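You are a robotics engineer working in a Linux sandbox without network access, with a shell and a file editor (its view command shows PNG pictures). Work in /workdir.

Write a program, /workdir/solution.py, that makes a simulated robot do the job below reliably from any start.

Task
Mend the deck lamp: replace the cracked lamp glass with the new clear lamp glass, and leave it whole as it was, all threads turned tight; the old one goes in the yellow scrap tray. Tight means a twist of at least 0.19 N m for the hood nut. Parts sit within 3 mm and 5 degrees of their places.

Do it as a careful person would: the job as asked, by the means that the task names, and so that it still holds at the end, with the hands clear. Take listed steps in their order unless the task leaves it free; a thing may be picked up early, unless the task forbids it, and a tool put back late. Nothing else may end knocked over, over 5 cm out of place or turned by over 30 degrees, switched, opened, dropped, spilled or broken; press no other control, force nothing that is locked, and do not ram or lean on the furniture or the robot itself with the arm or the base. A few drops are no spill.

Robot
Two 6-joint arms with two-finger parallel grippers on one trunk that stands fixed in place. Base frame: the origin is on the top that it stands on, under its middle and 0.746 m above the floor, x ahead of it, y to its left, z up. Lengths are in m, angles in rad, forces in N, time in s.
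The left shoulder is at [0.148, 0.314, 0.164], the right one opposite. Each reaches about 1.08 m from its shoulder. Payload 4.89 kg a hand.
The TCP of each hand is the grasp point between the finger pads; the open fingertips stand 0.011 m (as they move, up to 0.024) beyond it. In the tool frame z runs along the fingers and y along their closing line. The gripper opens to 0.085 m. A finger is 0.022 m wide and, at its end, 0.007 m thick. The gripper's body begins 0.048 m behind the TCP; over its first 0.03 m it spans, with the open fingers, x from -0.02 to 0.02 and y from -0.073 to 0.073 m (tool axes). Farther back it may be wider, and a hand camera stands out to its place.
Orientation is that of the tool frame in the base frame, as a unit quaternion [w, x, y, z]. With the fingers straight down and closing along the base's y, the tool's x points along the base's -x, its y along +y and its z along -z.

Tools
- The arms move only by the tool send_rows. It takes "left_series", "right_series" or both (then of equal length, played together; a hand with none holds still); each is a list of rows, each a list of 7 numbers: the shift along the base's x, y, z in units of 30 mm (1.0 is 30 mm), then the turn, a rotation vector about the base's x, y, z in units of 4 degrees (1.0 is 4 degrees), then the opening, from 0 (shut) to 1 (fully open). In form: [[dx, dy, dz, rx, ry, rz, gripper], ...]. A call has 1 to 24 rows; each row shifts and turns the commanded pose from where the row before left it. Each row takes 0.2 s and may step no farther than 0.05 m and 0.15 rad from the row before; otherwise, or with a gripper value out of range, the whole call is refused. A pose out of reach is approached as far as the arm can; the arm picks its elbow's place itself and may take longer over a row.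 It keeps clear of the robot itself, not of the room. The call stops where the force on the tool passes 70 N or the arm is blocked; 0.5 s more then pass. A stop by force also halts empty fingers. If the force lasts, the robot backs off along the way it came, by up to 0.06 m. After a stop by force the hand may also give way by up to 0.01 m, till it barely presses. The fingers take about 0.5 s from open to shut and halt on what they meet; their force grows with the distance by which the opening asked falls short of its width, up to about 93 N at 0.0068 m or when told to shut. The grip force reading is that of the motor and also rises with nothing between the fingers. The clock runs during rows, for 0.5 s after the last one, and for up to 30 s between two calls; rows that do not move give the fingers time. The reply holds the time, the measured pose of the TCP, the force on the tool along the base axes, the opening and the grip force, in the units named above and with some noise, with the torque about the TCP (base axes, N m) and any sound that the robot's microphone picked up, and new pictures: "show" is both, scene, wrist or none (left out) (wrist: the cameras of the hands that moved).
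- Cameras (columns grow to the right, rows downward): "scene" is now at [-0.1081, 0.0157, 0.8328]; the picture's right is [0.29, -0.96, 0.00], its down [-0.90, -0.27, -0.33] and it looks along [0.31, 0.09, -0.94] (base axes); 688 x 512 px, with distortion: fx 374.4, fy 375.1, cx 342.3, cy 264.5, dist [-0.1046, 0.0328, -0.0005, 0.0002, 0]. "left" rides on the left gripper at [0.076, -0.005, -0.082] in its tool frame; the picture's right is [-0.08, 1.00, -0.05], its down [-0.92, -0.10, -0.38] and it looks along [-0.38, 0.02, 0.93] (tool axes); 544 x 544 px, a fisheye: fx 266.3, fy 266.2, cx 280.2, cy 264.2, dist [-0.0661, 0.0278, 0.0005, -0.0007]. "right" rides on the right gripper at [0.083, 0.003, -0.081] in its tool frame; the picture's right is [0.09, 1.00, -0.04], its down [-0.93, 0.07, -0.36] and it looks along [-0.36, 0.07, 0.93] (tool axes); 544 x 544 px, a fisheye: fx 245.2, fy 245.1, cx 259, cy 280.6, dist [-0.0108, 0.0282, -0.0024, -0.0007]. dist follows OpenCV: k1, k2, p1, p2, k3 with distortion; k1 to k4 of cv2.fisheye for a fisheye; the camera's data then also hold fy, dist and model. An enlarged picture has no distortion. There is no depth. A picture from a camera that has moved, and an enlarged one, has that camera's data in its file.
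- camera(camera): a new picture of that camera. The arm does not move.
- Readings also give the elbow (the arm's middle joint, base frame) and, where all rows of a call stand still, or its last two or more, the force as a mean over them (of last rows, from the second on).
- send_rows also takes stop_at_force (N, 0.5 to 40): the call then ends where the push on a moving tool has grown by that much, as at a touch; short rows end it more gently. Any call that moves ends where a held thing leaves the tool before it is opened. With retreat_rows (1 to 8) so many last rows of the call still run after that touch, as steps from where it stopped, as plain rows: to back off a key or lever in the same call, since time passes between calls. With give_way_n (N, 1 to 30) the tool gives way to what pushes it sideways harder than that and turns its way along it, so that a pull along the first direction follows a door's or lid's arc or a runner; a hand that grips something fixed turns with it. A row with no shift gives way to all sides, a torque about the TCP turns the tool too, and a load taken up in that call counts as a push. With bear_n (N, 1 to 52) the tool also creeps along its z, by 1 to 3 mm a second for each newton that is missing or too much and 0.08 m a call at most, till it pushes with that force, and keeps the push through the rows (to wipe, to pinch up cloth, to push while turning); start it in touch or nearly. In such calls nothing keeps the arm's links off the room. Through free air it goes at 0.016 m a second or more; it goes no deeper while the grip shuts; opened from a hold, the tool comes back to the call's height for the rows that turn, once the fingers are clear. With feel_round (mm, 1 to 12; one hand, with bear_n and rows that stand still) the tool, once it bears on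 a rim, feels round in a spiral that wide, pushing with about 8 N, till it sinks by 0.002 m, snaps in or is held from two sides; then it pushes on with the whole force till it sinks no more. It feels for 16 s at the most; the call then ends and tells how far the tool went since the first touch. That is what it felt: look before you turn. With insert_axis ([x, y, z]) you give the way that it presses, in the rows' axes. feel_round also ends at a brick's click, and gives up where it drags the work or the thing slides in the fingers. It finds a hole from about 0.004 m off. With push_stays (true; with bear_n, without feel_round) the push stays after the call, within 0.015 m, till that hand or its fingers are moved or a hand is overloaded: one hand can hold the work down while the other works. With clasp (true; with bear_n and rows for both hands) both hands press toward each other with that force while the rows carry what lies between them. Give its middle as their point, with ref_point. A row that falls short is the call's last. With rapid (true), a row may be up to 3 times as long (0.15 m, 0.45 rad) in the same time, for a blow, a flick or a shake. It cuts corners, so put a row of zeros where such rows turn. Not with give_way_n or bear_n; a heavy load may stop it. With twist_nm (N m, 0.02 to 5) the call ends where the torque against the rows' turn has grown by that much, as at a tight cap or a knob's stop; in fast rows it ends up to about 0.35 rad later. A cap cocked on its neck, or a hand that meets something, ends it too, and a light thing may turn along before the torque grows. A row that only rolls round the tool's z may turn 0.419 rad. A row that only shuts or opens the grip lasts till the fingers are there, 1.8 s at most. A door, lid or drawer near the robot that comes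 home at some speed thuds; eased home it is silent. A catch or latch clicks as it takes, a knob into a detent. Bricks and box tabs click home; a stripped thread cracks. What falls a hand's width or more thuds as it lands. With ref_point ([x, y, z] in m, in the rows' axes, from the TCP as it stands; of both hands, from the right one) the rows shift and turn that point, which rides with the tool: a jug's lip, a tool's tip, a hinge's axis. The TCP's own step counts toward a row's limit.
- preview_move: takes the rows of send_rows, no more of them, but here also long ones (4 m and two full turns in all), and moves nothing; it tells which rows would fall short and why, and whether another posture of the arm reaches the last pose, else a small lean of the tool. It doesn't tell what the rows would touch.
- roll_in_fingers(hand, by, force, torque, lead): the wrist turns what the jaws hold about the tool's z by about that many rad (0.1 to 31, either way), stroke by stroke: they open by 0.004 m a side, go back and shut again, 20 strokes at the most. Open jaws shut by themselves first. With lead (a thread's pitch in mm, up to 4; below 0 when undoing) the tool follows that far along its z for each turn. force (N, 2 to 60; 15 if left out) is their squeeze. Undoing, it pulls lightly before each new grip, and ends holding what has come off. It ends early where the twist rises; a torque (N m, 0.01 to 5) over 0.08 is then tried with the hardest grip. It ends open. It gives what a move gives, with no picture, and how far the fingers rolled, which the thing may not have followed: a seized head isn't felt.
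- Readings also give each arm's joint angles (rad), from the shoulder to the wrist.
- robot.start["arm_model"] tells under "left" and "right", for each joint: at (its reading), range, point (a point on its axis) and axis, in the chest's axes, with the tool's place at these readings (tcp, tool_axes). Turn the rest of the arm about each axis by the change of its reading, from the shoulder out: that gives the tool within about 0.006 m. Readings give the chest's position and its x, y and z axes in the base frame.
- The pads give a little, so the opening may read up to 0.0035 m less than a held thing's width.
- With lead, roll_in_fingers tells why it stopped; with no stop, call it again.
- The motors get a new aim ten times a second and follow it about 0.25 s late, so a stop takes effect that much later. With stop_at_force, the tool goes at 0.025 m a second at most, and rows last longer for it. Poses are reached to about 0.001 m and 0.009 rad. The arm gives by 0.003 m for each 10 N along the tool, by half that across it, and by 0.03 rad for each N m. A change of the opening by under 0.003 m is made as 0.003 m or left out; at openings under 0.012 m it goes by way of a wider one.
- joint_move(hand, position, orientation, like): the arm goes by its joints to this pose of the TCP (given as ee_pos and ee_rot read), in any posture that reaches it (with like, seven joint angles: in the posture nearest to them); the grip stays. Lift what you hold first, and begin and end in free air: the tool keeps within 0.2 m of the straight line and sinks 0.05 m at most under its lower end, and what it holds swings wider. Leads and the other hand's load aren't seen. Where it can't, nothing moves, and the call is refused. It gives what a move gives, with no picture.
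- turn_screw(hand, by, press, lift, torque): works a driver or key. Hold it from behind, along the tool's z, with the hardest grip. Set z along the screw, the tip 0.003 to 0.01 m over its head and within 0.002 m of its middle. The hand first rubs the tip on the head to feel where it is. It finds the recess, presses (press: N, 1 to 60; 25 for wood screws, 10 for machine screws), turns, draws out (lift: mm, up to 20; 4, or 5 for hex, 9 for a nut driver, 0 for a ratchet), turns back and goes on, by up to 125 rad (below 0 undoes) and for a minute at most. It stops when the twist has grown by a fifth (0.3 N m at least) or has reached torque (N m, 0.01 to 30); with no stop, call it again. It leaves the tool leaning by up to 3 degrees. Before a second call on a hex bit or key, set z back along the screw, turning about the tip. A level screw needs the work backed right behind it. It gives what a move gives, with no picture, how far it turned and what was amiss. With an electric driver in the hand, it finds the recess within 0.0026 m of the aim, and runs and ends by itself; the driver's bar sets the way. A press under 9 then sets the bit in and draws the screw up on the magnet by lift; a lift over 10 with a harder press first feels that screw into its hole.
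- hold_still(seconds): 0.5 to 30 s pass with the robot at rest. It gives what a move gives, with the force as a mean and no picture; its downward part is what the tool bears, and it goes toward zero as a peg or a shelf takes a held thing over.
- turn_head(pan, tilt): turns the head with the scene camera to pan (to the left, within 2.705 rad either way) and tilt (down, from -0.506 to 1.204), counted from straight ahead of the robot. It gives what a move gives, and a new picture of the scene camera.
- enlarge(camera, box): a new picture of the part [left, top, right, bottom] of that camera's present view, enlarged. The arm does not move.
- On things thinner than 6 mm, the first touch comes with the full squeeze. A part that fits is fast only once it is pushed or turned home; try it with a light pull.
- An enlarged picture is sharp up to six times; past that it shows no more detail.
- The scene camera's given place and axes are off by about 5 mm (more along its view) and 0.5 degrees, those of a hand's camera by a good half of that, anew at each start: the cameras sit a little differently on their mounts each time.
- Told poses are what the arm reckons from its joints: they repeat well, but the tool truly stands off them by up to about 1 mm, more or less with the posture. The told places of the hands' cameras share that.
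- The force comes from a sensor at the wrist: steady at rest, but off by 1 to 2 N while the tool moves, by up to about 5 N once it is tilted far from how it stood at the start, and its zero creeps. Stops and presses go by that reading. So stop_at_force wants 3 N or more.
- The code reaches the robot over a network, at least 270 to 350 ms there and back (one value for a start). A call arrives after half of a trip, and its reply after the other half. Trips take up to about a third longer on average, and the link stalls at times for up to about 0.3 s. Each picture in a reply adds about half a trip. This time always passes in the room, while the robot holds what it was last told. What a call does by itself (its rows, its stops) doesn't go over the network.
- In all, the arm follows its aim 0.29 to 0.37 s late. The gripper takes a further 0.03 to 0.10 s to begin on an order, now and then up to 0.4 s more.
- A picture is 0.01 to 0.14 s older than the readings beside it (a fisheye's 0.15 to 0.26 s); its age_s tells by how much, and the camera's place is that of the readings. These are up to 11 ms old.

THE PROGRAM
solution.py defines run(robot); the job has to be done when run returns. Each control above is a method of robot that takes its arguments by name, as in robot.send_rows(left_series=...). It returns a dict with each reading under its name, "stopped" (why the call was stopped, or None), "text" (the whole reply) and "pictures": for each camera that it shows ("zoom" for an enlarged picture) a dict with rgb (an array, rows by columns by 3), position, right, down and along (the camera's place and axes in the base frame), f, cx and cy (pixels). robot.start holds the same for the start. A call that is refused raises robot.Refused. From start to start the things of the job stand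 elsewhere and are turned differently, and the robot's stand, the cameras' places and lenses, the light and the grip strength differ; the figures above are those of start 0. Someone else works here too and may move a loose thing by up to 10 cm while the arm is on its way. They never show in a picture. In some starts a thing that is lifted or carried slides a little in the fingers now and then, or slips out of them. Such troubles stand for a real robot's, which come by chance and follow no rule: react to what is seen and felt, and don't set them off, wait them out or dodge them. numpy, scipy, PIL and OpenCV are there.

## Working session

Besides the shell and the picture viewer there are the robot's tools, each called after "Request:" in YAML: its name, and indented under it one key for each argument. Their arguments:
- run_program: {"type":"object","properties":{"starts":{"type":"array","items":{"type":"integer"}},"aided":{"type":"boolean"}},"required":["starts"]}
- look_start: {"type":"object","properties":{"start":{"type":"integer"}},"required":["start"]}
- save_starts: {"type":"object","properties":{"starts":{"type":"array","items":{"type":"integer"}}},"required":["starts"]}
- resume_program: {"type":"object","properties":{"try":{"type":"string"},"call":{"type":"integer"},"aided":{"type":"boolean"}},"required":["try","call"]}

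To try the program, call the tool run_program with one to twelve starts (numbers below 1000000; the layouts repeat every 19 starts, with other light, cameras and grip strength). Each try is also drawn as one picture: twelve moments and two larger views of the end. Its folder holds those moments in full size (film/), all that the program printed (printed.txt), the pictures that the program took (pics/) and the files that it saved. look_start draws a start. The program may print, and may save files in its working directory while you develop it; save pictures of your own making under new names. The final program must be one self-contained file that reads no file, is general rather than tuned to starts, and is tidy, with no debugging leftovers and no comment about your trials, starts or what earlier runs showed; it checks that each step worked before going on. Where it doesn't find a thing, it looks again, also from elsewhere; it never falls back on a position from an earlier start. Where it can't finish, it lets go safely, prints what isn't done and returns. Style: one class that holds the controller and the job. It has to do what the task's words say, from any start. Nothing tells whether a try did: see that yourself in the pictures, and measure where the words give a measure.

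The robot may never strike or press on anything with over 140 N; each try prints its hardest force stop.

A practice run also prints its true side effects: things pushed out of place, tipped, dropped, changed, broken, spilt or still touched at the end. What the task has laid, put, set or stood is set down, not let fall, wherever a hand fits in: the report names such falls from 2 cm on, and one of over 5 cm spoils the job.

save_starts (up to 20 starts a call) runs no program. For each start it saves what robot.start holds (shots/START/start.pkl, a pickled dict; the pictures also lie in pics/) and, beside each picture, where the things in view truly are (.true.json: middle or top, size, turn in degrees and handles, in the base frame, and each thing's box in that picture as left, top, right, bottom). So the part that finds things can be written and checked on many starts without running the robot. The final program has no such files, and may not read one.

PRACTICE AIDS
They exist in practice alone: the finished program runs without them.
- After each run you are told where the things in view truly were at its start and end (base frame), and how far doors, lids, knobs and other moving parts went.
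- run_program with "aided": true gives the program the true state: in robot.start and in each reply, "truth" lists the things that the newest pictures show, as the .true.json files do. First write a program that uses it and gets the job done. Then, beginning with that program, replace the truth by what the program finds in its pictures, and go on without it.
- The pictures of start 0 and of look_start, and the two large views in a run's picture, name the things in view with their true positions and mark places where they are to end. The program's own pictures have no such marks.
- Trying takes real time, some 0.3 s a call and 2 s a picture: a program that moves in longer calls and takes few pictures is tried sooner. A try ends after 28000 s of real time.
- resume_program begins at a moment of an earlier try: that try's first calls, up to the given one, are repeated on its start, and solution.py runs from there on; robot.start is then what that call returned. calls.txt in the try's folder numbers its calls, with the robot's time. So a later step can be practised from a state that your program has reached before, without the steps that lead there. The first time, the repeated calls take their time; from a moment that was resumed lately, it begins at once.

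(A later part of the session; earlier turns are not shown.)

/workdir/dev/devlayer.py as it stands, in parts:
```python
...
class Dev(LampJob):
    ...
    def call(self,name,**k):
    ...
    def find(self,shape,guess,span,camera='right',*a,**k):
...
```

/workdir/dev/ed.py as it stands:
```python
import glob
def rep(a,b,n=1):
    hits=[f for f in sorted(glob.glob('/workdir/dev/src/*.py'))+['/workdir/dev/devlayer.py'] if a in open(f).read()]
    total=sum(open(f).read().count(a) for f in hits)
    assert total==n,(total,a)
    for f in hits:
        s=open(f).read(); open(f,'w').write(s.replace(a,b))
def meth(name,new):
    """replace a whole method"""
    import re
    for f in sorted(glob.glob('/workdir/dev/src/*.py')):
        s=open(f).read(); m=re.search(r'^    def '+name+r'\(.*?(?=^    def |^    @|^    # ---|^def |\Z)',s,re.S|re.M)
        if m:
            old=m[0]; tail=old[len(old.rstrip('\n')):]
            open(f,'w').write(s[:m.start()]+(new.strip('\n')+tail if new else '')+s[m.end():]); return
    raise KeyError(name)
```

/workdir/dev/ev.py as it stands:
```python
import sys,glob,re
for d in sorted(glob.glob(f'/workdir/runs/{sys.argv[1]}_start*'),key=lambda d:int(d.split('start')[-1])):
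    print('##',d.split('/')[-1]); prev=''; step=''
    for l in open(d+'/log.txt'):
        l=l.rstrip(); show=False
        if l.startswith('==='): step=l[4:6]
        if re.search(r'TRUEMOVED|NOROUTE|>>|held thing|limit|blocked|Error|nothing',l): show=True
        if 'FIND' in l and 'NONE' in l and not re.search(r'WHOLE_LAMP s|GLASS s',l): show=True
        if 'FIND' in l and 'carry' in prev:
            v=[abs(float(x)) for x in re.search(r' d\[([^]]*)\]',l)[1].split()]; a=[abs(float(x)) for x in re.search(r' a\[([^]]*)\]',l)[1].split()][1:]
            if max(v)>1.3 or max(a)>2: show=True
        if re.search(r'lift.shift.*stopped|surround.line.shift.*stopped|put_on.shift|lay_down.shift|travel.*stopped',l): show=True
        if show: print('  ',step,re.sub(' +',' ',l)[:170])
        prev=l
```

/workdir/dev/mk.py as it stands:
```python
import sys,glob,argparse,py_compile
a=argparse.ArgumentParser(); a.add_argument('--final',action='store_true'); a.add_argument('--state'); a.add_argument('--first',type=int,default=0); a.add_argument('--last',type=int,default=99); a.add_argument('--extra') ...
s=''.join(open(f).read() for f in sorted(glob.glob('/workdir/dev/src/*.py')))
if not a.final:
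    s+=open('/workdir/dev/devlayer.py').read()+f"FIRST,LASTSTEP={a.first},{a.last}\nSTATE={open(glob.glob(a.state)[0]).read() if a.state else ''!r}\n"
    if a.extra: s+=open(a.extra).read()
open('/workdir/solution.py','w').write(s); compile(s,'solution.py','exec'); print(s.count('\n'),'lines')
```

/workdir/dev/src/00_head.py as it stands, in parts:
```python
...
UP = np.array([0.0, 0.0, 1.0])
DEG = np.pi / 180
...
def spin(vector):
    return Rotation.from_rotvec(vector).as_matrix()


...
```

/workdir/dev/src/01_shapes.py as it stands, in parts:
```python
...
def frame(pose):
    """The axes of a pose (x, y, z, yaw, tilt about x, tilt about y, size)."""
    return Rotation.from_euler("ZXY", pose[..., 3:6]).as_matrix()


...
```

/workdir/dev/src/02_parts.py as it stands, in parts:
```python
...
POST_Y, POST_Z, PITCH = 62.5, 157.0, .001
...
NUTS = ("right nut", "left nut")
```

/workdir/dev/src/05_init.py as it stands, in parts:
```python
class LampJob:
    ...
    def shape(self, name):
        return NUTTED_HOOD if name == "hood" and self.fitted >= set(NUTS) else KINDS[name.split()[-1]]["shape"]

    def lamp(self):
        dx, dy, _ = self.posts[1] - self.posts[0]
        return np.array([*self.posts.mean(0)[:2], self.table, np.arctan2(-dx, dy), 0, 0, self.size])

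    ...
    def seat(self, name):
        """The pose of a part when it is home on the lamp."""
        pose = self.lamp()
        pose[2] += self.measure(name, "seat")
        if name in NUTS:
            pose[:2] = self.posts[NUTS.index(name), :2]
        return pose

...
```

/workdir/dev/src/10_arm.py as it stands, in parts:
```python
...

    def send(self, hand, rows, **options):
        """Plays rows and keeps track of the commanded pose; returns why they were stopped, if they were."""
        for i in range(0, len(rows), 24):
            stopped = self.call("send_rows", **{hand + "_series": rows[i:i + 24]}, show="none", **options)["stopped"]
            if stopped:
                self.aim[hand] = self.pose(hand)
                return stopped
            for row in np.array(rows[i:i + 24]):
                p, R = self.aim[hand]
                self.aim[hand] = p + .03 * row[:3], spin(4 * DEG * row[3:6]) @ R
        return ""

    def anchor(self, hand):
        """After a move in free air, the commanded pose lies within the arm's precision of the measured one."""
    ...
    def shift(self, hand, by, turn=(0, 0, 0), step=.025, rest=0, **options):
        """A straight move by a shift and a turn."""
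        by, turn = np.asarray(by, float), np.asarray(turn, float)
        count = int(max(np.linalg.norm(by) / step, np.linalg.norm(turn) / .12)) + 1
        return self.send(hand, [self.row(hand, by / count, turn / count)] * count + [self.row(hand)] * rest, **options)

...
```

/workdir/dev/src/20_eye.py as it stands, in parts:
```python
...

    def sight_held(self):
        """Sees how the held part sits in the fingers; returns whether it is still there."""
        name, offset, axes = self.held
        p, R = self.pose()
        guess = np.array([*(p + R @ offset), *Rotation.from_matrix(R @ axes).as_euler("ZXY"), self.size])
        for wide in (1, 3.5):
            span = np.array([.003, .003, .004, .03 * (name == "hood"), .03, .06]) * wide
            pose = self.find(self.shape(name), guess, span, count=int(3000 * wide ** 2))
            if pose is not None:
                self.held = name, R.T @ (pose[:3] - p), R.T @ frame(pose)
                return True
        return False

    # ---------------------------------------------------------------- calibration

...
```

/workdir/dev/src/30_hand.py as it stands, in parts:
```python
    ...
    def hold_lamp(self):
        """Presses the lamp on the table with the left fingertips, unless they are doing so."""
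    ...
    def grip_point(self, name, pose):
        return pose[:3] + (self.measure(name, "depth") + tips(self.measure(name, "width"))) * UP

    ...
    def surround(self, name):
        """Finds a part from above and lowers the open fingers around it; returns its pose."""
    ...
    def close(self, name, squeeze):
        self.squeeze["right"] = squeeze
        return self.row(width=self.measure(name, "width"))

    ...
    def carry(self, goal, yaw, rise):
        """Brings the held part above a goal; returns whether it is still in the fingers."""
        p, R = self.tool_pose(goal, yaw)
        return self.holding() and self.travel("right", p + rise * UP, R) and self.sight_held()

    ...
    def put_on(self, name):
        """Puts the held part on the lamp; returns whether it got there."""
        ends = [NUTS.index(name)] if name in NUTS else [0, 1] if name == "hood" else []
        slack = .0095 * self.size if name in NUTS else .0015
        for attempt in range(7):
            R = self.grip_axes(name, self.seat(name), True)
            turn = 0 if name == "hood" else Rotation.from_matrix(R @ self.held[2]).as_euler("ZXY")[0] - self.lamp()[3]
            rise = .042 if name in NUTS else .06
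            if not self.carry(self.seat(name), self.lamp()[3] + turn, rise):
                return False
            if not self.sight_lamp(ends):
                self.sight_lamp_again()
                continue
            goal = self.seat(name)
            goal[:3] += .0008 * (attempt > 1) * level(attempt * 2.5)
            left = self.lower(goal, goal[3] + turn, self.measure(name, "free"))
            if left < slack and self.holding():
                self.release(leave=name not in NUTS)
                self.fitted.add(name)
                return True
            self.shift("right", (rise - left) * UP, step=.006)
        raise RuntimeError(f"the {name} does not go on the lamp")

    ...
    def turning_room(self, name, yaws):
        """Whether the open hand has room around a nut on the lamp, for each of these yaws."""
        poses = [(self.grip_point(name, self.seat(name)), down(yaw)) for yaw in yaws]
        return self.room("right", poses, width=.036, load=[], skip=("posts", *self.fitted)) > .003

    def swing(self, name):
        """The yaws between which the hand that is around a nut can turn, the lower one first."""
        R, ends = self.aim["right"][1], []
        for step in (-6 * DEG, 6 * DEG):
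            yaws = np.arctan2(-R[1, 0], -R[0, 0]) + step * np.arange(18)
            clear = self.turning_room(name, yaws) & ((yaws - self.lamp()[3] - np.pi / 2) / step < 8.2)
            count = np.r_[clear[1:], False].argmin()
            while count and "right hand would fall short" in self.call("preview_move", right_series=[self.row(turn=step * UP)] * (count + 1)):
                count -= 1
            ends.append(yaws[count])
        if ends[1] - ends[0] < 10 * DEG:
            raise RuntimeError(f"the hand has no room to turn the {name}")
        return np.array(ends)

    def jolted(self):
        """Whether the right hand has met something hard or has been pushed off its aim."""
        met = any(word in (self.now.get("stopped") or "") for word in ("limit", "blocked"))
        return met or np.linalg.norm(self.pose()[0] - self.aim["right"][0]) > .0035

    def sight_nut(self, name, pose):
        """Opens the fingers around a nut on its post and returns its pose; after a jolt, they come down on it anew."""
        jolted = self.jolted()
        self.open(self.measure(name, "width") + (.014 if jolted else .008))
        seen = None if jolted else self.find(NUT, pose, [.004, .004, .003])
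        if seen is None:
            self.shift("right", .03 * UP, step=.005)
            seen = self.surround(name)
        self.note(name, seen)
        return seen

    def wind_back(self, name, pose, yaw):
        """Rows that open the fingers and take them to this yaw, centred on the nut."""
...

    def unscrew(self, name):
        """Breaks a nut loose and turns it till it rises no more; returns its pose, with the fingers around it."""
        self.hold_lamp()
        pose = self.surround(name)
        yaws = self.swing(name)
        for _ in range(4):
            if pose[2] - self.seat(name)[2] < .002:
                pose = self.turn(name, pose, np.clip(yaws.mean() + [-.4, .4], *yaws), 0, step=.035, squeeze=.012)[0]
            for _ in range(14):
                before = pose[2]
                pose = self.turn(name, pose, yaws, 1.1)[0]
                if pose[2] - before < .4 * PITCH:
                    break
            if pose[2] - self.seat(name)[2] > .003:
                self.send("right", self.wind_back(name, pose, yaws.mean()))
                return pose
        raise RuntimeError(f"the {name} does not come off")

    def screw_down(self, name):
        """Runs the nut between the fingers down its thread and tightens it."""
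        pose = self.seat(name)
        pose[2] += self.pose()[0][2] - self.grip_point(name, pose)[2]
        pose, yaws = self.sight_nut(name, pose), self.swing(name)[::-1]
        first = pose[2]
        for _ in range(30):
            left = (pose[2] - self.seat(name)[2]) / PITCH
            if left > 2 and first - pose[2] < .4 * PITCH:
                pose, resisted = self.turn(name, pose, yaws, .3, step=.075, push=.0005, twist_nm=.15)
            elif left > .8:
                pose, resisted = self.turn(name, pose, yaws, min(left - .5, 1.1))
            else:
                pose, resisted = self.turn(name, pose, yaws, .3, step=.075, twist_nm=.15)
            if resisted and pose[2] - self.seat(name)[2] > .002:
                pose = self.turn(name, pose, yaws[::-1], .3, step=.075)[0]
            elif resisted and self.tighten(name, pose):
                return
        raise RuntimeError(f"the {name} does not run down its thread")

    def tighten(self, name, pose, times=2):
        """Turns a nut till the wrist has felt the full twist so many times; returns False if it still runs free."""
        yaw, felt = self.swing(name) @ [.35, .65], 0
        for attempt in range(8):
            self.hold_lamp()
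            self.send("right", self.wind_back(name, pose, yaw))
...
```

View /workdir/v/a.png

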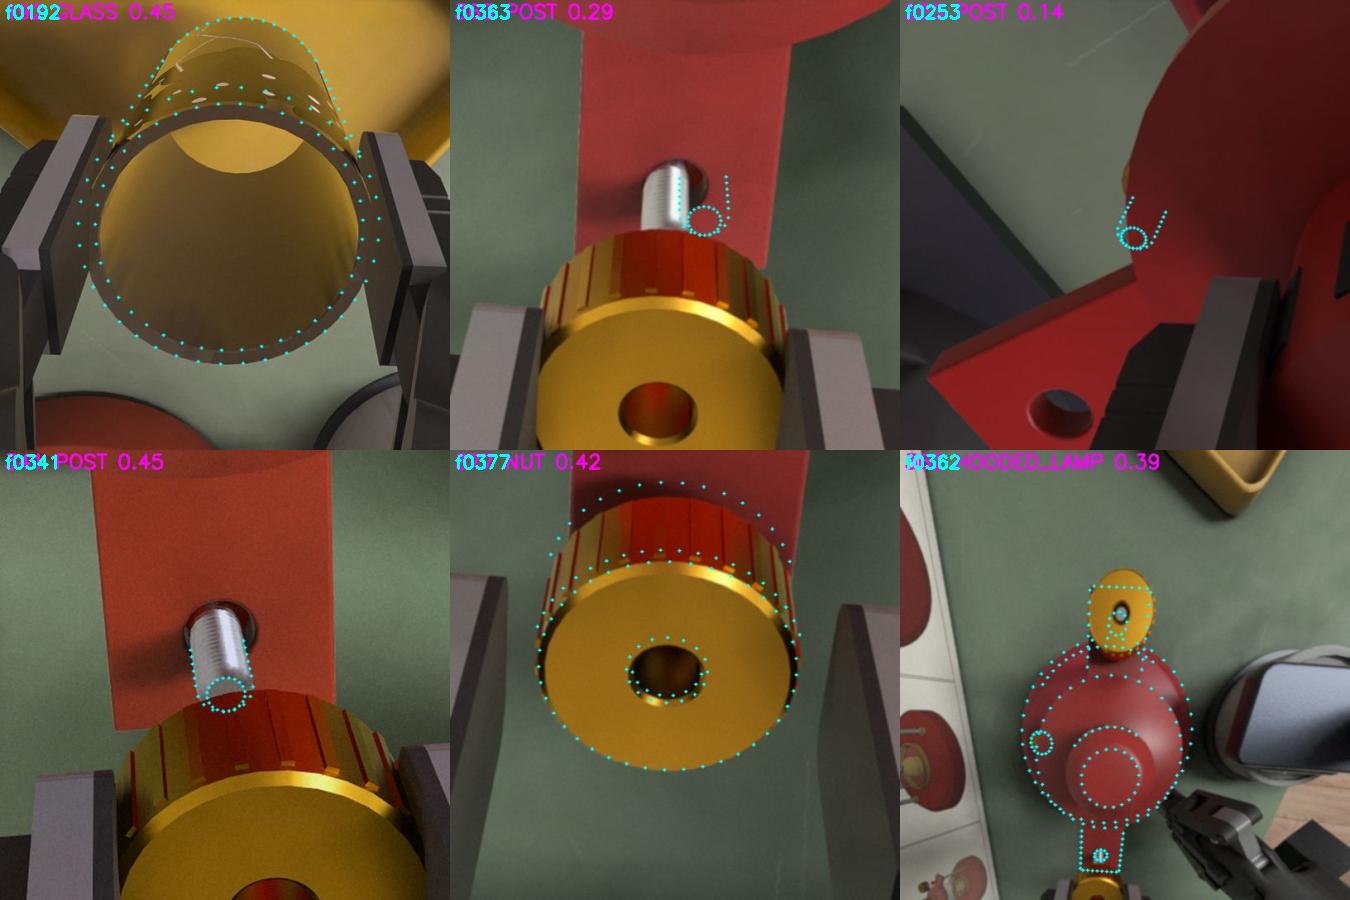

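```bash
cd /workdir/dev; python3 - <<'E'
from ed import *
meth('send','''
    def send(self, hand, rows, **options):
        """Plays rows and keeps track of the commanded pose; returns why they were stopped or fell short, if so."""
        for i in range(0, len(rows), 24):
            reply = self.call("send_rows", **{hand + "_series": rows[i:i + 24]}, show="none", **options)
            if reply["stopped"] or "out of reach" in reply["text"]:
                self.aim[hand] = self.pose(hand)
                return reply["stopped"] or "out of reach"
            for row in np.array(rows[i:i + 24]):
                p, R = self.aim[hand]
                self.aim[hand] = p + .03 * row[:3], spin(4 * DEG * row[3:6]) @ R
        return ""
''')
meth('sight_held','''
    def sight_held(self):
        """Sees how the held part sits in the fingers; returns whether it is still there."""
        name, offset, axes = self.held
        p, R = self.pose()
        guess = np.array([*(p + R @ offset), *Rotation.from_matrix(R @ axes).as_euler("ZXY"), self.size])
        for wide in (1, 2.5):
            span = np.array([.004, .004, .011, .03 * (name == "hood"), .03, .1]) * wide
            pose = self.find(self.shape(name), guess, span, count=int(12000 * wide))
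            if pose is not None:
                self.held = name, R.T @ (pose[:3] - p), R.T @ frame(pose)
                return True
        return False
''')
rep("rise = .042 if name in NUTS else .06","rise = .052 if name in NUTS else .06")
meth('swing','''
    def swing(self, name):
        """The yaws between which the hand that is around a nut can turn, the lower one first."""
        for least in (30 * DEG, 10 * DEG):
            R, ends = self.aim["right"][1], []
            for step in (-6 * DEG, 6 * DEG):
                yaws = np.arctan2(-R[1, 0], -R[0, 0]) + step * np.arange(18)
                clear = self.turning_room(name, yaws) & ((yaws - self.lamp()[3] - np.pi / 2) / step < 8.2)
                rows = [self.row(turn=step * UP)] * (np.r_[clear[1:], False].argmin() + 1)
                while len(rows) > 1 and "right hand would fall short" in self.call("preview_move", right_series=rows):
                    rows.pop()
                ends.append(yaws[len(rows) - 1])
            if ends[1] - ends[0] > least:
                return np.array(ends)
            self.surround_anew(name)
        raise RuntimeError(f"the hand has no room to turn the {name}")

    def surround_anew(self, name):
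        self.shift("right", .03 * UP, step=.005)
        return self.surround(name)
''')
rep('''            self.shift("right", .03 * UP, step=.005)
            seen = self.surround(name)
''','''            seen = self.surround_anew(name)
''')
meth('turn','''
    def turn(self, name, pose, rounds, step=None, squeeze=.0045, push=0.0, **limit):
        """Turns a nut up its thread by strokes, slowly if given a step; returns its pose and whether it resisted."""
        self.hold_lamp()
        yaws = self.swing(name)
        angle = np.clip(2 * np.pi * rounds, -np.ptp(yaws), np.ptp(yaws))
        lead, count = PITCH * angle / (2 * np.pi), int(abs(angle) / (step or .41)) + 1
        for _ in range(round(rounds * PITCH / lead)):
            rows = self.wind_back(name, pose, yaws.mean() - angle / 2) + [self.close(name, squeeze)]
            stroke = [self.row(shift=bool(step) * (lead - push) / count * UP, turn=angle / count * UP)] * count
            if step:
                stopped = self.send("right", rows) or self.send("right", stroke, **limit)
            else:
                stopped = self.send("right", rows + stroke)
            pose, resisted = pose + [0, 0, lead, 0, 0, 0, 0], "torque" in stopped or self.now["right_wrist_torque"][2] > .1
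            if resisted or "reach" in stopped or self.jolted():
                break
        return self.sight_nut(name, pose), resisted
''')
meth('unscrew','''
    def unscrew(self, name):
        """Breaks a nut loose and turns it till it rises no more; returns its pose, with the fingers around it."""
        self.hold_lamp()
        pose = self.surround(name)
        for _ in range(4):
            if pose[2] - self.seat(name)[2] < .002:
                pose = self.turn(name, pose, .125, step=.035, squeeze=.012)[0]
            for _ in range(14):
                before = pose[2]
                pose = self.turn(name, pose, 1.1)[0]
                if pose[2] - before < .4 * PITCH:
                    break
            if pose[2] - self.seat(name)[2] > .003:
                self.send("right", self.wind_back(name, pose, self.swing(name).mean()))
                return pose
        raise RuntimeError(f"the {name} does not come off")
''')
meth('screw_down','''
    def screw_down(self, name):
        """Runs the nut between the fingers down its thread and tightens it."""
        pose = self.seat(name)
        pose[2] += self.pose()[0][2] - self.grip_point(name, pose)[2]
        pose = self.sight_nut(name, pose)
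        first, tries = pose[2], 0
        for _ in range(30):
            left = (pose[2] - self.seat(name)[2]) / PITCH
            if left > 2 and first - pose[2] < .4 * PITCH:
                pose, resisted = self.turn(name, pose, -.3, step=.075, push=.0005, twist_nm=.15)
            elif left > .8:
                pose, resisted = self.turn(name, pose, -min(left - .55, 1.1))
            else:
                pose, resisted = self.turn(name, pose, -.3, step=.075, twist_nm=.15)
            if resisted and pose[2] - self.seat(name)[2] > .002:
                pose = self.turn(name, pose, .3, step=.075)[0]
            elif resisted:
                if self.tighten(name, pose):
                    return
                pose, tries = self.sight_nut(name, pose), tries + 1
                if tries == 3:
                    break
        raise RuntimeError(f"the {name} does not get tight")
''')
E
grep -h -A1 "carry.travel" ../runs/033*/log.txt | grep "FIND" | awk '{print $3,$6}' | sort | awk '{a[$1]=a[$1]" "$2} END{for(k in a) print k,a[k]}'; grep -h "limit\|blocked" ../runs/*/log.txt | sed 's/.*stopped/stopped/' | sort | uniq -c | head -5; python3 mk.py
```

```text
NUT  0.69 0.71 0.71 0.72 0.72 0.72 0.72 0.72 0.72 0.73 0.73 0.73 0.73 0.74 0.74 0.74 0.75 0.75 0.75 0.75 0.76 0.76 0.76 0.77 0.77 0.77 0.77 0.77 0.77 0.78 0.78 0.79 0.79 0.79 0.79 0.79 0.79 0.80 0.80 0.81 0.81
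GLASS  0.45 0.69 0.73 0.73 0.73 0.74 0.75 0.75 0.75 0.75 0.76 0.76 0.76 0.77 0.77 0.78 0.78 0.78 0.80 0.80 0.80 0.83
HOOD  0.29 0.30 0.46 0.56 0.56 0.57 0.57 0.58 0.58 0.59 0.59 0.60 0.61 0.61 0.62 0.62 0.62 0.63 0.63 0.63 0.64 0.65 0.65 0.68
      2 stopped in row 2 (left hand): the arm was blocked (forearm on somethin
      1 stopped in row 2 (left hand): the force on the tool passed its limit a
      1 stopped in row 23 (left hand): the force on the tool passed its limit 
      1 stopped in row 3 (left hand): the force on the tool passed its limit a
      1 stopped in row 4 (left hand): the force on the tool passed its limit a
1376 lines
```

Request:
run_program:
  starts: [36,37,38,39,40,41,42,43,44,45,46,48]
  aided: true

```text
start 36: the program ran to its end; ended at 509 s after 239 calls; force stops 0; side effects: none; picture: runs/037_start36/film.png
truly, at the start (base frame, m): clear lamp glass middle [0.211, 0.318, 0.036], turned -94.0 degrees; lamp hood middle [0.156, 0.121, 0.154], turned -94.0 degrees; hood nut middle [0.161, 0.184, 0.143], turned -94.0 degrees; hood nut middle [0.151, 0.059, 0.143], turned -94.0 degrees; cracked lamp glass middle [0.156, 0.121, 0.086], turned -94.0 degrees; yellow scrap tray top [0.135, -0.168, -0.003], turned -94.0 degrees; leaflet middle [0.454, 0.099, 0.123], turned -94.0 degrees
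truly, at the end (base frame, m): clear lamp glass middle [0.211, 0.318, 0.036], turned -94.0 degrees; lamp hood middle [0.329, -0.208, 0.026], turned -120.0 degrees; hood nut middle [0.281, 0.017, 0.001], turned -44.0 degrees; hood nut middle [0.217, -0.016, 0.001], turned -46.0 degrees; cracked lamp glass middle [0.145, -0.168, 0.04], turned -116.0 degrees; yellow scrap tray top [0.135, -0.168, -0.003], turned -94.0 degrees; deck lamp middle [0.157, 0.121, 0.071], turned -94.0 degrees; scrap tray middle [0.135, -0.168, 0.007], turned -94.0 degrees; leaflet middle [0.454, 0.099, 0.123], turned -94.0 degrees
Stopped: the cracked glass cannot be set down. Not done: take off the cracked glass; see the cracked glass in the tray; put on the clear glass; put on the hood; screw on the right nut; screw on the left nut; try the right nut once more; take the hands away.

start 37: the program ran to its end; ended at 1088 s after 490 calls; force stops 0; side effects: none; picture: runs/037_start37/film.png
truly, at the start (base frame, m): clear lamp glass middle [0.196, 0.318, 0.038], turned -94.0 degrees; lamp hood middle [0.142, 0.121, 0.156], turned -94.0 degrees; hood nut middle [0.147, 0.183, 0.145], turned -94.0 degrees; hood nut middle [0.138, 0.059, 0.145], turned -94.0 degrees; cracked lamp glass middle [0.142, 0.121, 0.088], turned -94.0 degrees; yellow scrap tray top [0.121, -0.168, 0.0], turned -94.0 degrees; leaflet middle [0.44, 0.1, 0.122], turned -94.0 degrees; deck lamp middle [0.142, 0.121, 0.073], turned -94.0 degrees
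truly, at the end (base frame, m): clear lamp glass middle [0.143, 0.114, 0.088], turned -92.0 degrees; lamp hood middle [0.142, 0.113, 0.156], turned -102.0 degrees; hood nut middle [0.155, 0.174, 0.145], turned 120.0 degrees; hood nut middle [0.129, 0.052, 0.145], turned 107.0 degrees; cracked lamp glass middle [0.121, -0.168, 0.042], turned -90.0 degrees; yellow scrap tray top [0.121, -0.168, 0.0], turned -94.0 degrees
The lamp is mended and the cracked glass is in the tray.

start 38: the program ran to its end; ended at 93 s after 47 calls; force stops 0; side effects: none; picture: runs/037_start38/film.png
truly, at the start (base frame, m): clear lamp glass middle [0.023, 0.291, 0.032], turned -46.0 degrees; lamp hood middle [0.024, 0.154, 0.136], turned -84.0 degrees; hood nut middle [0.017, 0.209, 0.126], turned -84.0 degrees; hood nut middle [0.03, 0.099, 0.126], turned -84.0 degrees; cracked lamp glass middle [0.023, 0.154, 0.076], turned -83.0 degrees; yellow scrap tray top [0.171, -0.118, -0.002], turned -91.0 degrees; leaflet middle [0.356, 0.245, 0.119], turned -85.0 degrees
truly, at the end (base frame, m): clear lamp glass middle [0.023, 0.291, 0.032], turned -46.0 degrees; lamp hood middle [0.024, 0.154, 0.136], turned -84.0 degrees; hood nut middle [0.017, 0.209, 0.126], turned -84.0 degrees; hood nut middle [0.03, 0.099, 0.126], turned -84.0 degrees; cracked lamp glass middle [0.023, 0.154, 0.076], turned -83.0 degrees; yellow scrap tray top [0.171, -0.118, -0.002], turned -91.0 degrees
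Stopped: the nuts are not to be seen clearly. Not done: find the lamp; swing the left arm aside; find the tray and the clear glass; take off the right nut; take off the left nut; take off the hood; take off the cracked glass; see the cracked glass in the tray; put on the clear glass; put on the hood; screw on the right nut; screw on the left nut; try the right nut once more; take the hands away.

start 39: the program ran to its end; ended at 1119 s after 510 calls; force stops 0; side effects: none; picture: runs/037_start39/film.png
truly, at the start (base frame, m): clear lamp glass middle [0.157, 0.331, 0.039], turned -136.0 degrees; lamp hood middle [0.164, 0.126, 0.151], turned -96.0 degrees; hood nut middle [0.171, 0.185, 0.14], turned -96.0 degrees; hood nut middle [0.157, 0.067, 0.14], turned -96.0 degrees; cracked lamp glass middle [0.164, 0.126, 0.086], turned -96.0 degrees; yellow scrap tray top [0.168, -0.135, 0.002], turned -78.0 degrees; leaflet middle [0.491, 0.193, 0.133], turned -100.0 degrees; deck lamp middle [0.164, 0.126, 0.072], turned -96.0 degrees
truly, at the end (base frame, m): clear lamp glass middle [0.165, 0.125, 0.086], turned -173.0 degrees; lamp hood middle [0.165, 0.124, 0.151], turned -97.0 degrees; hood nut middle [0.173, 0.183, 0.14], turned -107.0 degrees; hood nut middle [0.158, 0.065, 0.14], turned -83.0 degrees; cracked lamp glass middle [0.176, -0.128, 0.043], turned -119.0 degrees; yellow scrap tray top [0.168, -0.135, 0.002], turned -78.0 degrees
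The lamp is mended and the cracked glass is in the tray.

start 40: the program ran to its end; ended at 1030 s after 471 calls; force stops 0; side effects: none; picture: runs/037_start40/film.png
truly, at the start (base frame, m): clear lamp glass middle [0.262, 0.318, 0.037], turned -65.0 degrees; lamp hood middle [0.137, 0.129, 0.146], turned -94.0 degrees; hood nut middle [0.142, 0.187, 0.136], turned -94.0 degrees; hood nut middle [0.133, 0.072, 0.136], turned -94.0 degrees; cracked lamp glass middle [0.137, 0.129, 0.083], turned -94.0 degrees; yellow scrap tray top [0.177, -0.057, 0.002], turned -97.0 degrees; leaflet middle [0.427, 0.07, 0.14], turned -102.0 degrees
truly, at the end (base frame, m): clear lamp glass middle [0.138, 0.125, 0.083], turned -72.0 degrees; lamp hood middle [0.138, 0.124, 0.146], turned -98.0 degrees; hood nut middle [0.146, 0.181, 0.136], turned -64.0 degrees; hood nut middle [0.13, 0.067, 0.136], turned -157.0 degrees; cracked lamp glass middle [0.172, -0.051, 0.042], turned -110.0 degrees; yellow scrap tray top [0.177, -0.057, 0.002], turned -97.0 degrees
The lamp is mended and the cracked glass is in the tray.

start 41: the program ran to its end; ended at 1014 s after 447 calls; force stops 0; side effects: none; picture: runs/037_start41/film.png
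truly, at the start (base frame, m): clear lamp glass middle [0.142, 0.208, 0.04], turned -124.0 degrees; lamp hood middle [0.137, 0.054, 0.154], turned -91.0 degrees; hood nut middle [0.138, 0.115, 0.143], turned -91.0 degrees; hood nut middle [0.137, -0.006, 0.143], turned -91.0 degrees; cracked lamp glass middle [0.137, 0.054, 0.088], turned -91.0 degrees; yellow scrap tray top [0.095, -0.238, 0.003], turned -105.0 degrees; leaflet middle [0.476, 0.133, 0.123], turned -91.0 degrees
truly, at the end (base frame, m): clear lamp glass middle [0.136, 0.05, 0.088], turned -159.0 degrees; lamp hood middle [0.137, 0.05, 0.154], turned -95.0 degrees; hood nut middle [0.142, 0.11, 0.143], turned -166.0 degrees; hood nut middle [0.132, -0.01, 0.143], turned -63.0 degrees; cracked lamp glass middle [0.092, -0.216, 0.044], turned -90.0 degrees; yellow scrap tray top [0.095, -0.238, 0.003], turned -105.0 degrees
The lamp is mended and the cracked glass is in the tray.

start 42: the program ran to its end; ended at 1017 s after 466 calls; force stops 0; side effects: none; picture: runs/037_start42/film.png
truly, at the start (base frame, m): clear lamp glass middle [0.187, 0.347, 0.041], turned -91.0 degrees; lamp hood middle [0.145, 0.147, 0.159], turned -91.0 degrees; hood nut middle [0.146, 0.209, 0.148], turned -91.0 degrees; hood nut middle [0.145, 0.085, 0.148], turned -91.0 degrees; cracked lamp glass middle [0.145, 0.147, 0.091], turned -91.0 degrees; yellow scrap tray top [0.142, -0.143, 0.003], turned -91.0 degrees; leaflet middle [0.444, 0.144, 0.122], turned -91.0 degrees
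truly, at the end (base frame, m): clear lamp glass middle [0.147, 0.142, 0.091], turned -124.0 degrees; lamp hood middle [0.147, 0.142, 0.159], turned -94.0 degrees; hood nut middle [0.151, 0.203, 0.148], turned 65.0 degrees; hood nut middle [0.142, 0.078, 0.148], turned 115.0 degrees; cracked lamp glass middle [0.144, -0.144, 0.046], turned -99.0 degrees; yellow scrap tray top [0.142, -0.143, 0.003], turned -91.0 degrees
The lamp is mended and the cracked glass is in the tray.

start 43: the program ran to its end; ended at 1053 s after 460 calls; force stops 0; side effects: none; picture: runs/037_start43/film.png
truly, at the start (base frame, m): clear lamp glass middle [0.076, 0.186, 0.034], turned -101.0 degrees; lamp hood middle [0.142, 0.046, 0.141], turned -94.0 degrees; hood nut middle [0.147, 0.103, 0.131], turned -94.0 degrees; hood nut middle [0.138, -0.011, 0.131], turned -94.0 degrees; cracked lamp glass middle [0.142, 0.046, 0.079], turned -94.0 degrees; yellow scrap tray top [0.124, -0.188, -0.001], turned -88.0 degrees; leaflet middle [0.372, 0.068, 0.126], turned -100.0 degrees
truly, at the end (base frame, m): clear lamp glass middle [0.144, 0.044, 0.079], turned -108.0 degrees; lamp hood middle [0.144, 0.044, 0.141], turned -97.0 degrees; hood nut middle [0.152, 0.1, 0.131], turned 163.0 degrees; hood nut middle [0.138, -0.013, 0.131], turned -149.0 degrees; cracked lamp glass middle [0.123, -0.185, 0.038], turned -79.0 degrees; yellow scrap tray top [0.124, -0.188, -0.001], turned -88.0 degrees
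The lamp is mended and the cracked glass is in the tray.

start 44: the program ran to its end; ended at 680 s after 325 calls; force stops 0; side effects: none; picture: runs/037_start44/film.png
truly, at the start (base frame, m): clear lamp glass middle [0.172, 0.339, 0.04], turned -89.0 degrees; lamp hood middle [0.134, 0.138, 0.158], turned -89.0 degrees; hood nut middle [0.133, 0.201, 0.147], turned -89.0 degrees; hood nut middle [0.135, 0.076, 0.147], turned -89.0 degrees; cracked lamp glass middle [0.134, 0.138, 0.089], turned -89.0 degrees; yellow scrap tray top [0.138, -0.152, 0.0], turned -89.0 degrees; leaflet middle [0.433, 0.142, 0.13], turned -89.0 degrees
truly, at the end (base frame, m): clear lamp glass middle [0.172, 0.339, 0.04], turned -89.0 degrees; lamp hood middle [0.36, -0.159, 0.029], turned -150.0 degrees; hood nut middle [0.264, 0.048, 0.004], turned -81.0 degrees; hood nut middle [0.2, 0.001, 0.004], turned -32.0 degrees; cracked lamp glass middle [0.389, -0.286, 0.04], turned 174.0 degrees; yellow scrap tray top [0.138, -0.152, 0.0], turned -89.0 degrees; deck lamp middle [0.136, 0.137, 0.075], turned -89.0 degrees; scrap tray middle [0.138, -0.152, 0.012], turned -89.0 degrees; leaflet middle [0.433, 0.142, 0.13], turned -89.0 degrees
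Stopped: the cracked glass cannot be set down. Not done: take off the cracked glass; see the cracked glass in the tray; put on the clear glass; put on the hood; screw on the right nut; screw on the left nut; try the right nut once more; take the hands away.

start 45: the program ran to its end; ended at 1102 s after 487 calls; force stops 0; side effects: none; picture: runs/037_start45/film.png
truly, at the start (base frame, m): clear lamp glass middle [0.075, 0.229, 0.033], turned -85.0 degrees; lamp hood middle [0.138, 0.04, 0.135], turned -94.0 degrees; hood nut middle [0.142, 0.094, 0.125], turned -94.0 degrees; hood nut middle [0.134, -0.014, 0.125], turned -94.0 degrees; cracked lamp glass middle [0.138, 0.04, 0.076], turned -94.0 degrees; yellow scrap tray top [0.057, -0.234, -0.001], turned -96.0 degrees
truly, at the end (base frame, m): clear lamp glass middle [0.14, 0.037, 0.076], turned -91.0 degrees; lamp hood middle [0.141, 0.037, 0.135], turned -95.0 degrees; hood nut middle [0.146, 0.091, 0.125], turned -163.0 degrees; hood nut middle [0.136, -0.017, 0.125], turned 166.0 degrees; cracked lamp glass middle [0.039, -0.219, 0.036], turned -70.0 degrees; yellow scrap tray top [0.057, -0.234, -0.001], turned -96.0 degrees
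The lamp is mended and the cracked glass is in the tray.

start 46: the program ran to its end; ended at 1082 s after 484 calls; force stops 0; side effects: none; picture: runs/037_start46/film.png
truly, at the start (base frame, m): clear lamp glass middle [0.116, 0.224, 0.038], turned -111.0 degrees; lamp hood middle [0.139, 0.039, 0.15], turned -95.0 degrees; hood nut middle [0.144, 0.099, 0.14], turned -95.0 degrees; hood nut middle [0.134, -0.02, 0.14], turned -95.0 degrees; cracked lamp glass middle [0.139, 0.039, 0.085], turned -95.0 degrees; yellow scrap tray top [0.08, -0.248, 0.001], turned -65.0 degrees; leaflet middle [0.468, 0.081, 0.12], turned -86.0 degrees
truly, at the end (base frame, m): clear lamp glass middle [0.135, 0.033, 0.085], turned -123.0 degrees; lamp hood middle [0.136, 0.033, 0.15], turned -102.0 degrees; hood nut middle [0.148, 0.092, 0.14], turned 68.0 degrees; hood nut middle [0.124, -0.025, 0.14], turned 69.0 degrees; cracked lamp glass middle [0.104, -0.219, 0.042], turned -90.0 degrees; yellow scrap tray top [0.08, -0.248, 0.001], turned -65.0 degrees
The lamp is mended and the cracked glass is in the tray.

start 48: the program ran to its end; ended at 725 s after 328 calls; force stops 0; side effects: none; picture: runs/037_start48/film.png
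truly, at the start (base frame, m): clear lamp glass middle [0.237, 0.158, 0.037], turned -116.0 degrees; lamp hood middle [0.151, 0.033, 0.14], turned -96.0 degrees; hood nut middle [0.156, 0.087, 0.13], turned -96.0 degrees; hood nut middle [0.145, -0.022, 0.13], turned -96.0 degrees; cracked lamp glass middle [0.151, 0.033, 0.08], turned -96.0 degrees; yellow scrap tray top [0.109, -0.202, 0.003], turned -128.0 degrees; leaflet middle [0.437, 0.025, 0.129], turned -107.0 degrees
truly, at the end (base frame, m): clear lamp glass middle [0.151, 0.033, 0.08], turned -122.0 degrees; lamp hood middle [0.15, 0.032, 0.14], turned -96.0 degrees; hood nut middle [0.295, -0.256, 0.006], turned -37.0 degrees; hood nut middle [0.244, -0.069, 0.01], turned -98.0 degrees; cracked lamp glass middle [0.101, -0.188, 0.041], turned -116.0 degrees; yellow scrap tray top [0.109, -0.202, 0.003], turned -128.0 degrees; leaflet middle [0.437, 0.025, 0.129], turned -107.0 degrees; deck lamp middle [0.151, 0.032, 0.067], turned -96.0 degrees
Stopped: the right nut is not to be seen. Not done: screw on the right nut; screw on the left nut; try the right nut once more; take the hands away.
```

```bash
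cd /workdir/dev && python3 ev.py 037 | cut -c1-220 | head -150
```

```text
## 037_start36
   7  220 FIND GLASS r ok 0.73 [147.2 -166.7 136.6] a[-89.9 -0.1 -0.5] s0.993 d[0.0 1.6 -0.3] err[-0.8 0.3 -0.4] y-114 t1
   7   raise RuntimeError(f"the {name} cannot be set down")
   7  RuntimeError: the cracked glass cannot be set down
   7  230 FIND GLASS r ok 0.74 [144.3 -166.9 133.5] a[-90.2 -0.1 -3.5] s0.993 d[-0.2 1.3 -3.7] err[0.3 2.1 -2.5] y-116 t4
## 037_start37
   9   TRUEMOVED clear lamp glass [0.196 0.318 0.038] [0.111 0.279 0.038]
   9  228 FIND GLASS r NONE 0.04 [201.8 325.9 72.1] a[-4.2 0.0 0.0] s0.993 d[3.7 8.2 -9.0] err[90.8 46.9 -8.9] y-94 t0
## 037_start38
   1   raise RuntimeError("the nuts are not to be seen clearly")
   1  RuntimeError: the nuts are not to be seen clearly
## 037_start39
## 037_start40
## 037_start41
## 037_start42
   12 359 FIND NUT r NONE 0.11 [282.1 65.6 11.1] a[-90.0 0.0 0.0] s0.997 d[2.3 1.6 -1.6] err[7.1 -93.4 -1.9] y-22 t0
## 037_start43
## 037_start44
   7   raise RuntimeError(f"the {name} cannot be set down")
   7  RuntimeError: the cracked glass cannot be set down
## 037_start45
   9   TRUEMOVED clear lamp glass [0.075 0.229 0.033] [0.025 0.253 0.033]
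   9  241 FIND GLASS r NONE 0.09 [81.1 240.4 64.8] a[-4.1 0.0 0.0] s0.861 d[8.4 11.9 -5.0] err[56.1 -12.6 -5.2] y-85 t0
## 037_start46
## 037_start48
   7  225 FIND GLASS r ok 0.82 [100.0 -189.0 126.4] a[-90.1 0.4 -0.4] s0.870 d[-0.0 -1.1 -6.5] err[0.0 0.0 -0.6] y-116 t1
   11 294 [662] put_on.put_on.carry.travel r p[247.2 -64.8 116.8] y90.3 [ 0.3 -0.2] F[-0.5 0.1 -0.6] T-0.03 w18.9 g0 stopped in row 5 (right hand): the held thing left the tool
   11 299 FIND NUT s NONE 0.28 [243.7 -70.9 12.6] a[-89.7 0.0 0.0] s0.870 d[-0.1 -0.4 0.0] err[-0.3 -1.9 -13.4] y-98 t90
   11 304 FIND NUT s NONE 0.28 [154.6 22.8 12.6] a[-89.7 0.0 0.0] s0.870 d[-5.9 -3.4 0.0] err[-89.4 91.8 -13.4] y-98 t90
   11 306 FIND NUT s NONE 0.35 [427.8 176.6 12.6] a[-89.7 0.0 0.0] s0.870 d[-1.7 -2.7 0.0] err[183.8 245.6 -13.4] y-98 t90
   11 308 FIND NUT s NONE 0.32 [402.2 41.3 12.6] a[-89.7 0.0 0.0] s0.870 d[-1.4 -0.7 0.0] err[158.2 110.3 -13.4] y-98 t90
   11 310 FIND NUT s NONE 0.29 [243.7 -70.8 12.6] a[-89.7 0.0 0.0] s0.870 d[0.0 -0.7 0.0] err[-0.3 -1.8 -13.4] y-98 t90
   11 312 FIND NUT s NONE 0.25 [593.6 -213.6 12.6] a[-89.7 0.0 0.0] s0.870 d[2.3 3.8 0.0] err[298.6 42.4 0.6] y-37 t0
   11 314 FIND NUT s NONE 0.29 [243.8 -70.6 12.6] a[-89.7 0.0 0.0] s0.870 d[-0.2 -0.5 0.0] err[-0.2 -1.6 -13.4] y-98 t90
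   11 317 FIND NUT r NONE 0.27 [153.1 31.2 12.6] a[-89.7 0.0 0.0] s0.870 d[0.9 -3.6 0.0] err[-90.9 100.2 -13.4] y-98 t90
   11 320 FIND NUT r NONE 0.21 [399.8 -140.2 12.6] a[-89.7 0.0 0.0] s0.870 d[-3.0 -2.0 0.0] err[104.8 115.8 0.6] y-37 t0
   11 323 FIND NUT r NONE 0.21 [130.6 29.8 12.6] a[-89.7 0.0 0.0] s0.870 d[-10.0 2.7 0.0] err[-113.4 98.8 -13.4] y-98 t90
   11 326 FIND NUT r NONE 0.30 [396.5 37.0 12.6] a[-89.7 0.0 0.0] s0.870 d[-1.2 7.9 0.0] err[152.5 106.0 -13.4] y-98 t90
   11  raise RuntimeError(f"the {name} is not to be seen")
   11 RuntimeError: the right nut is not to be seen
```

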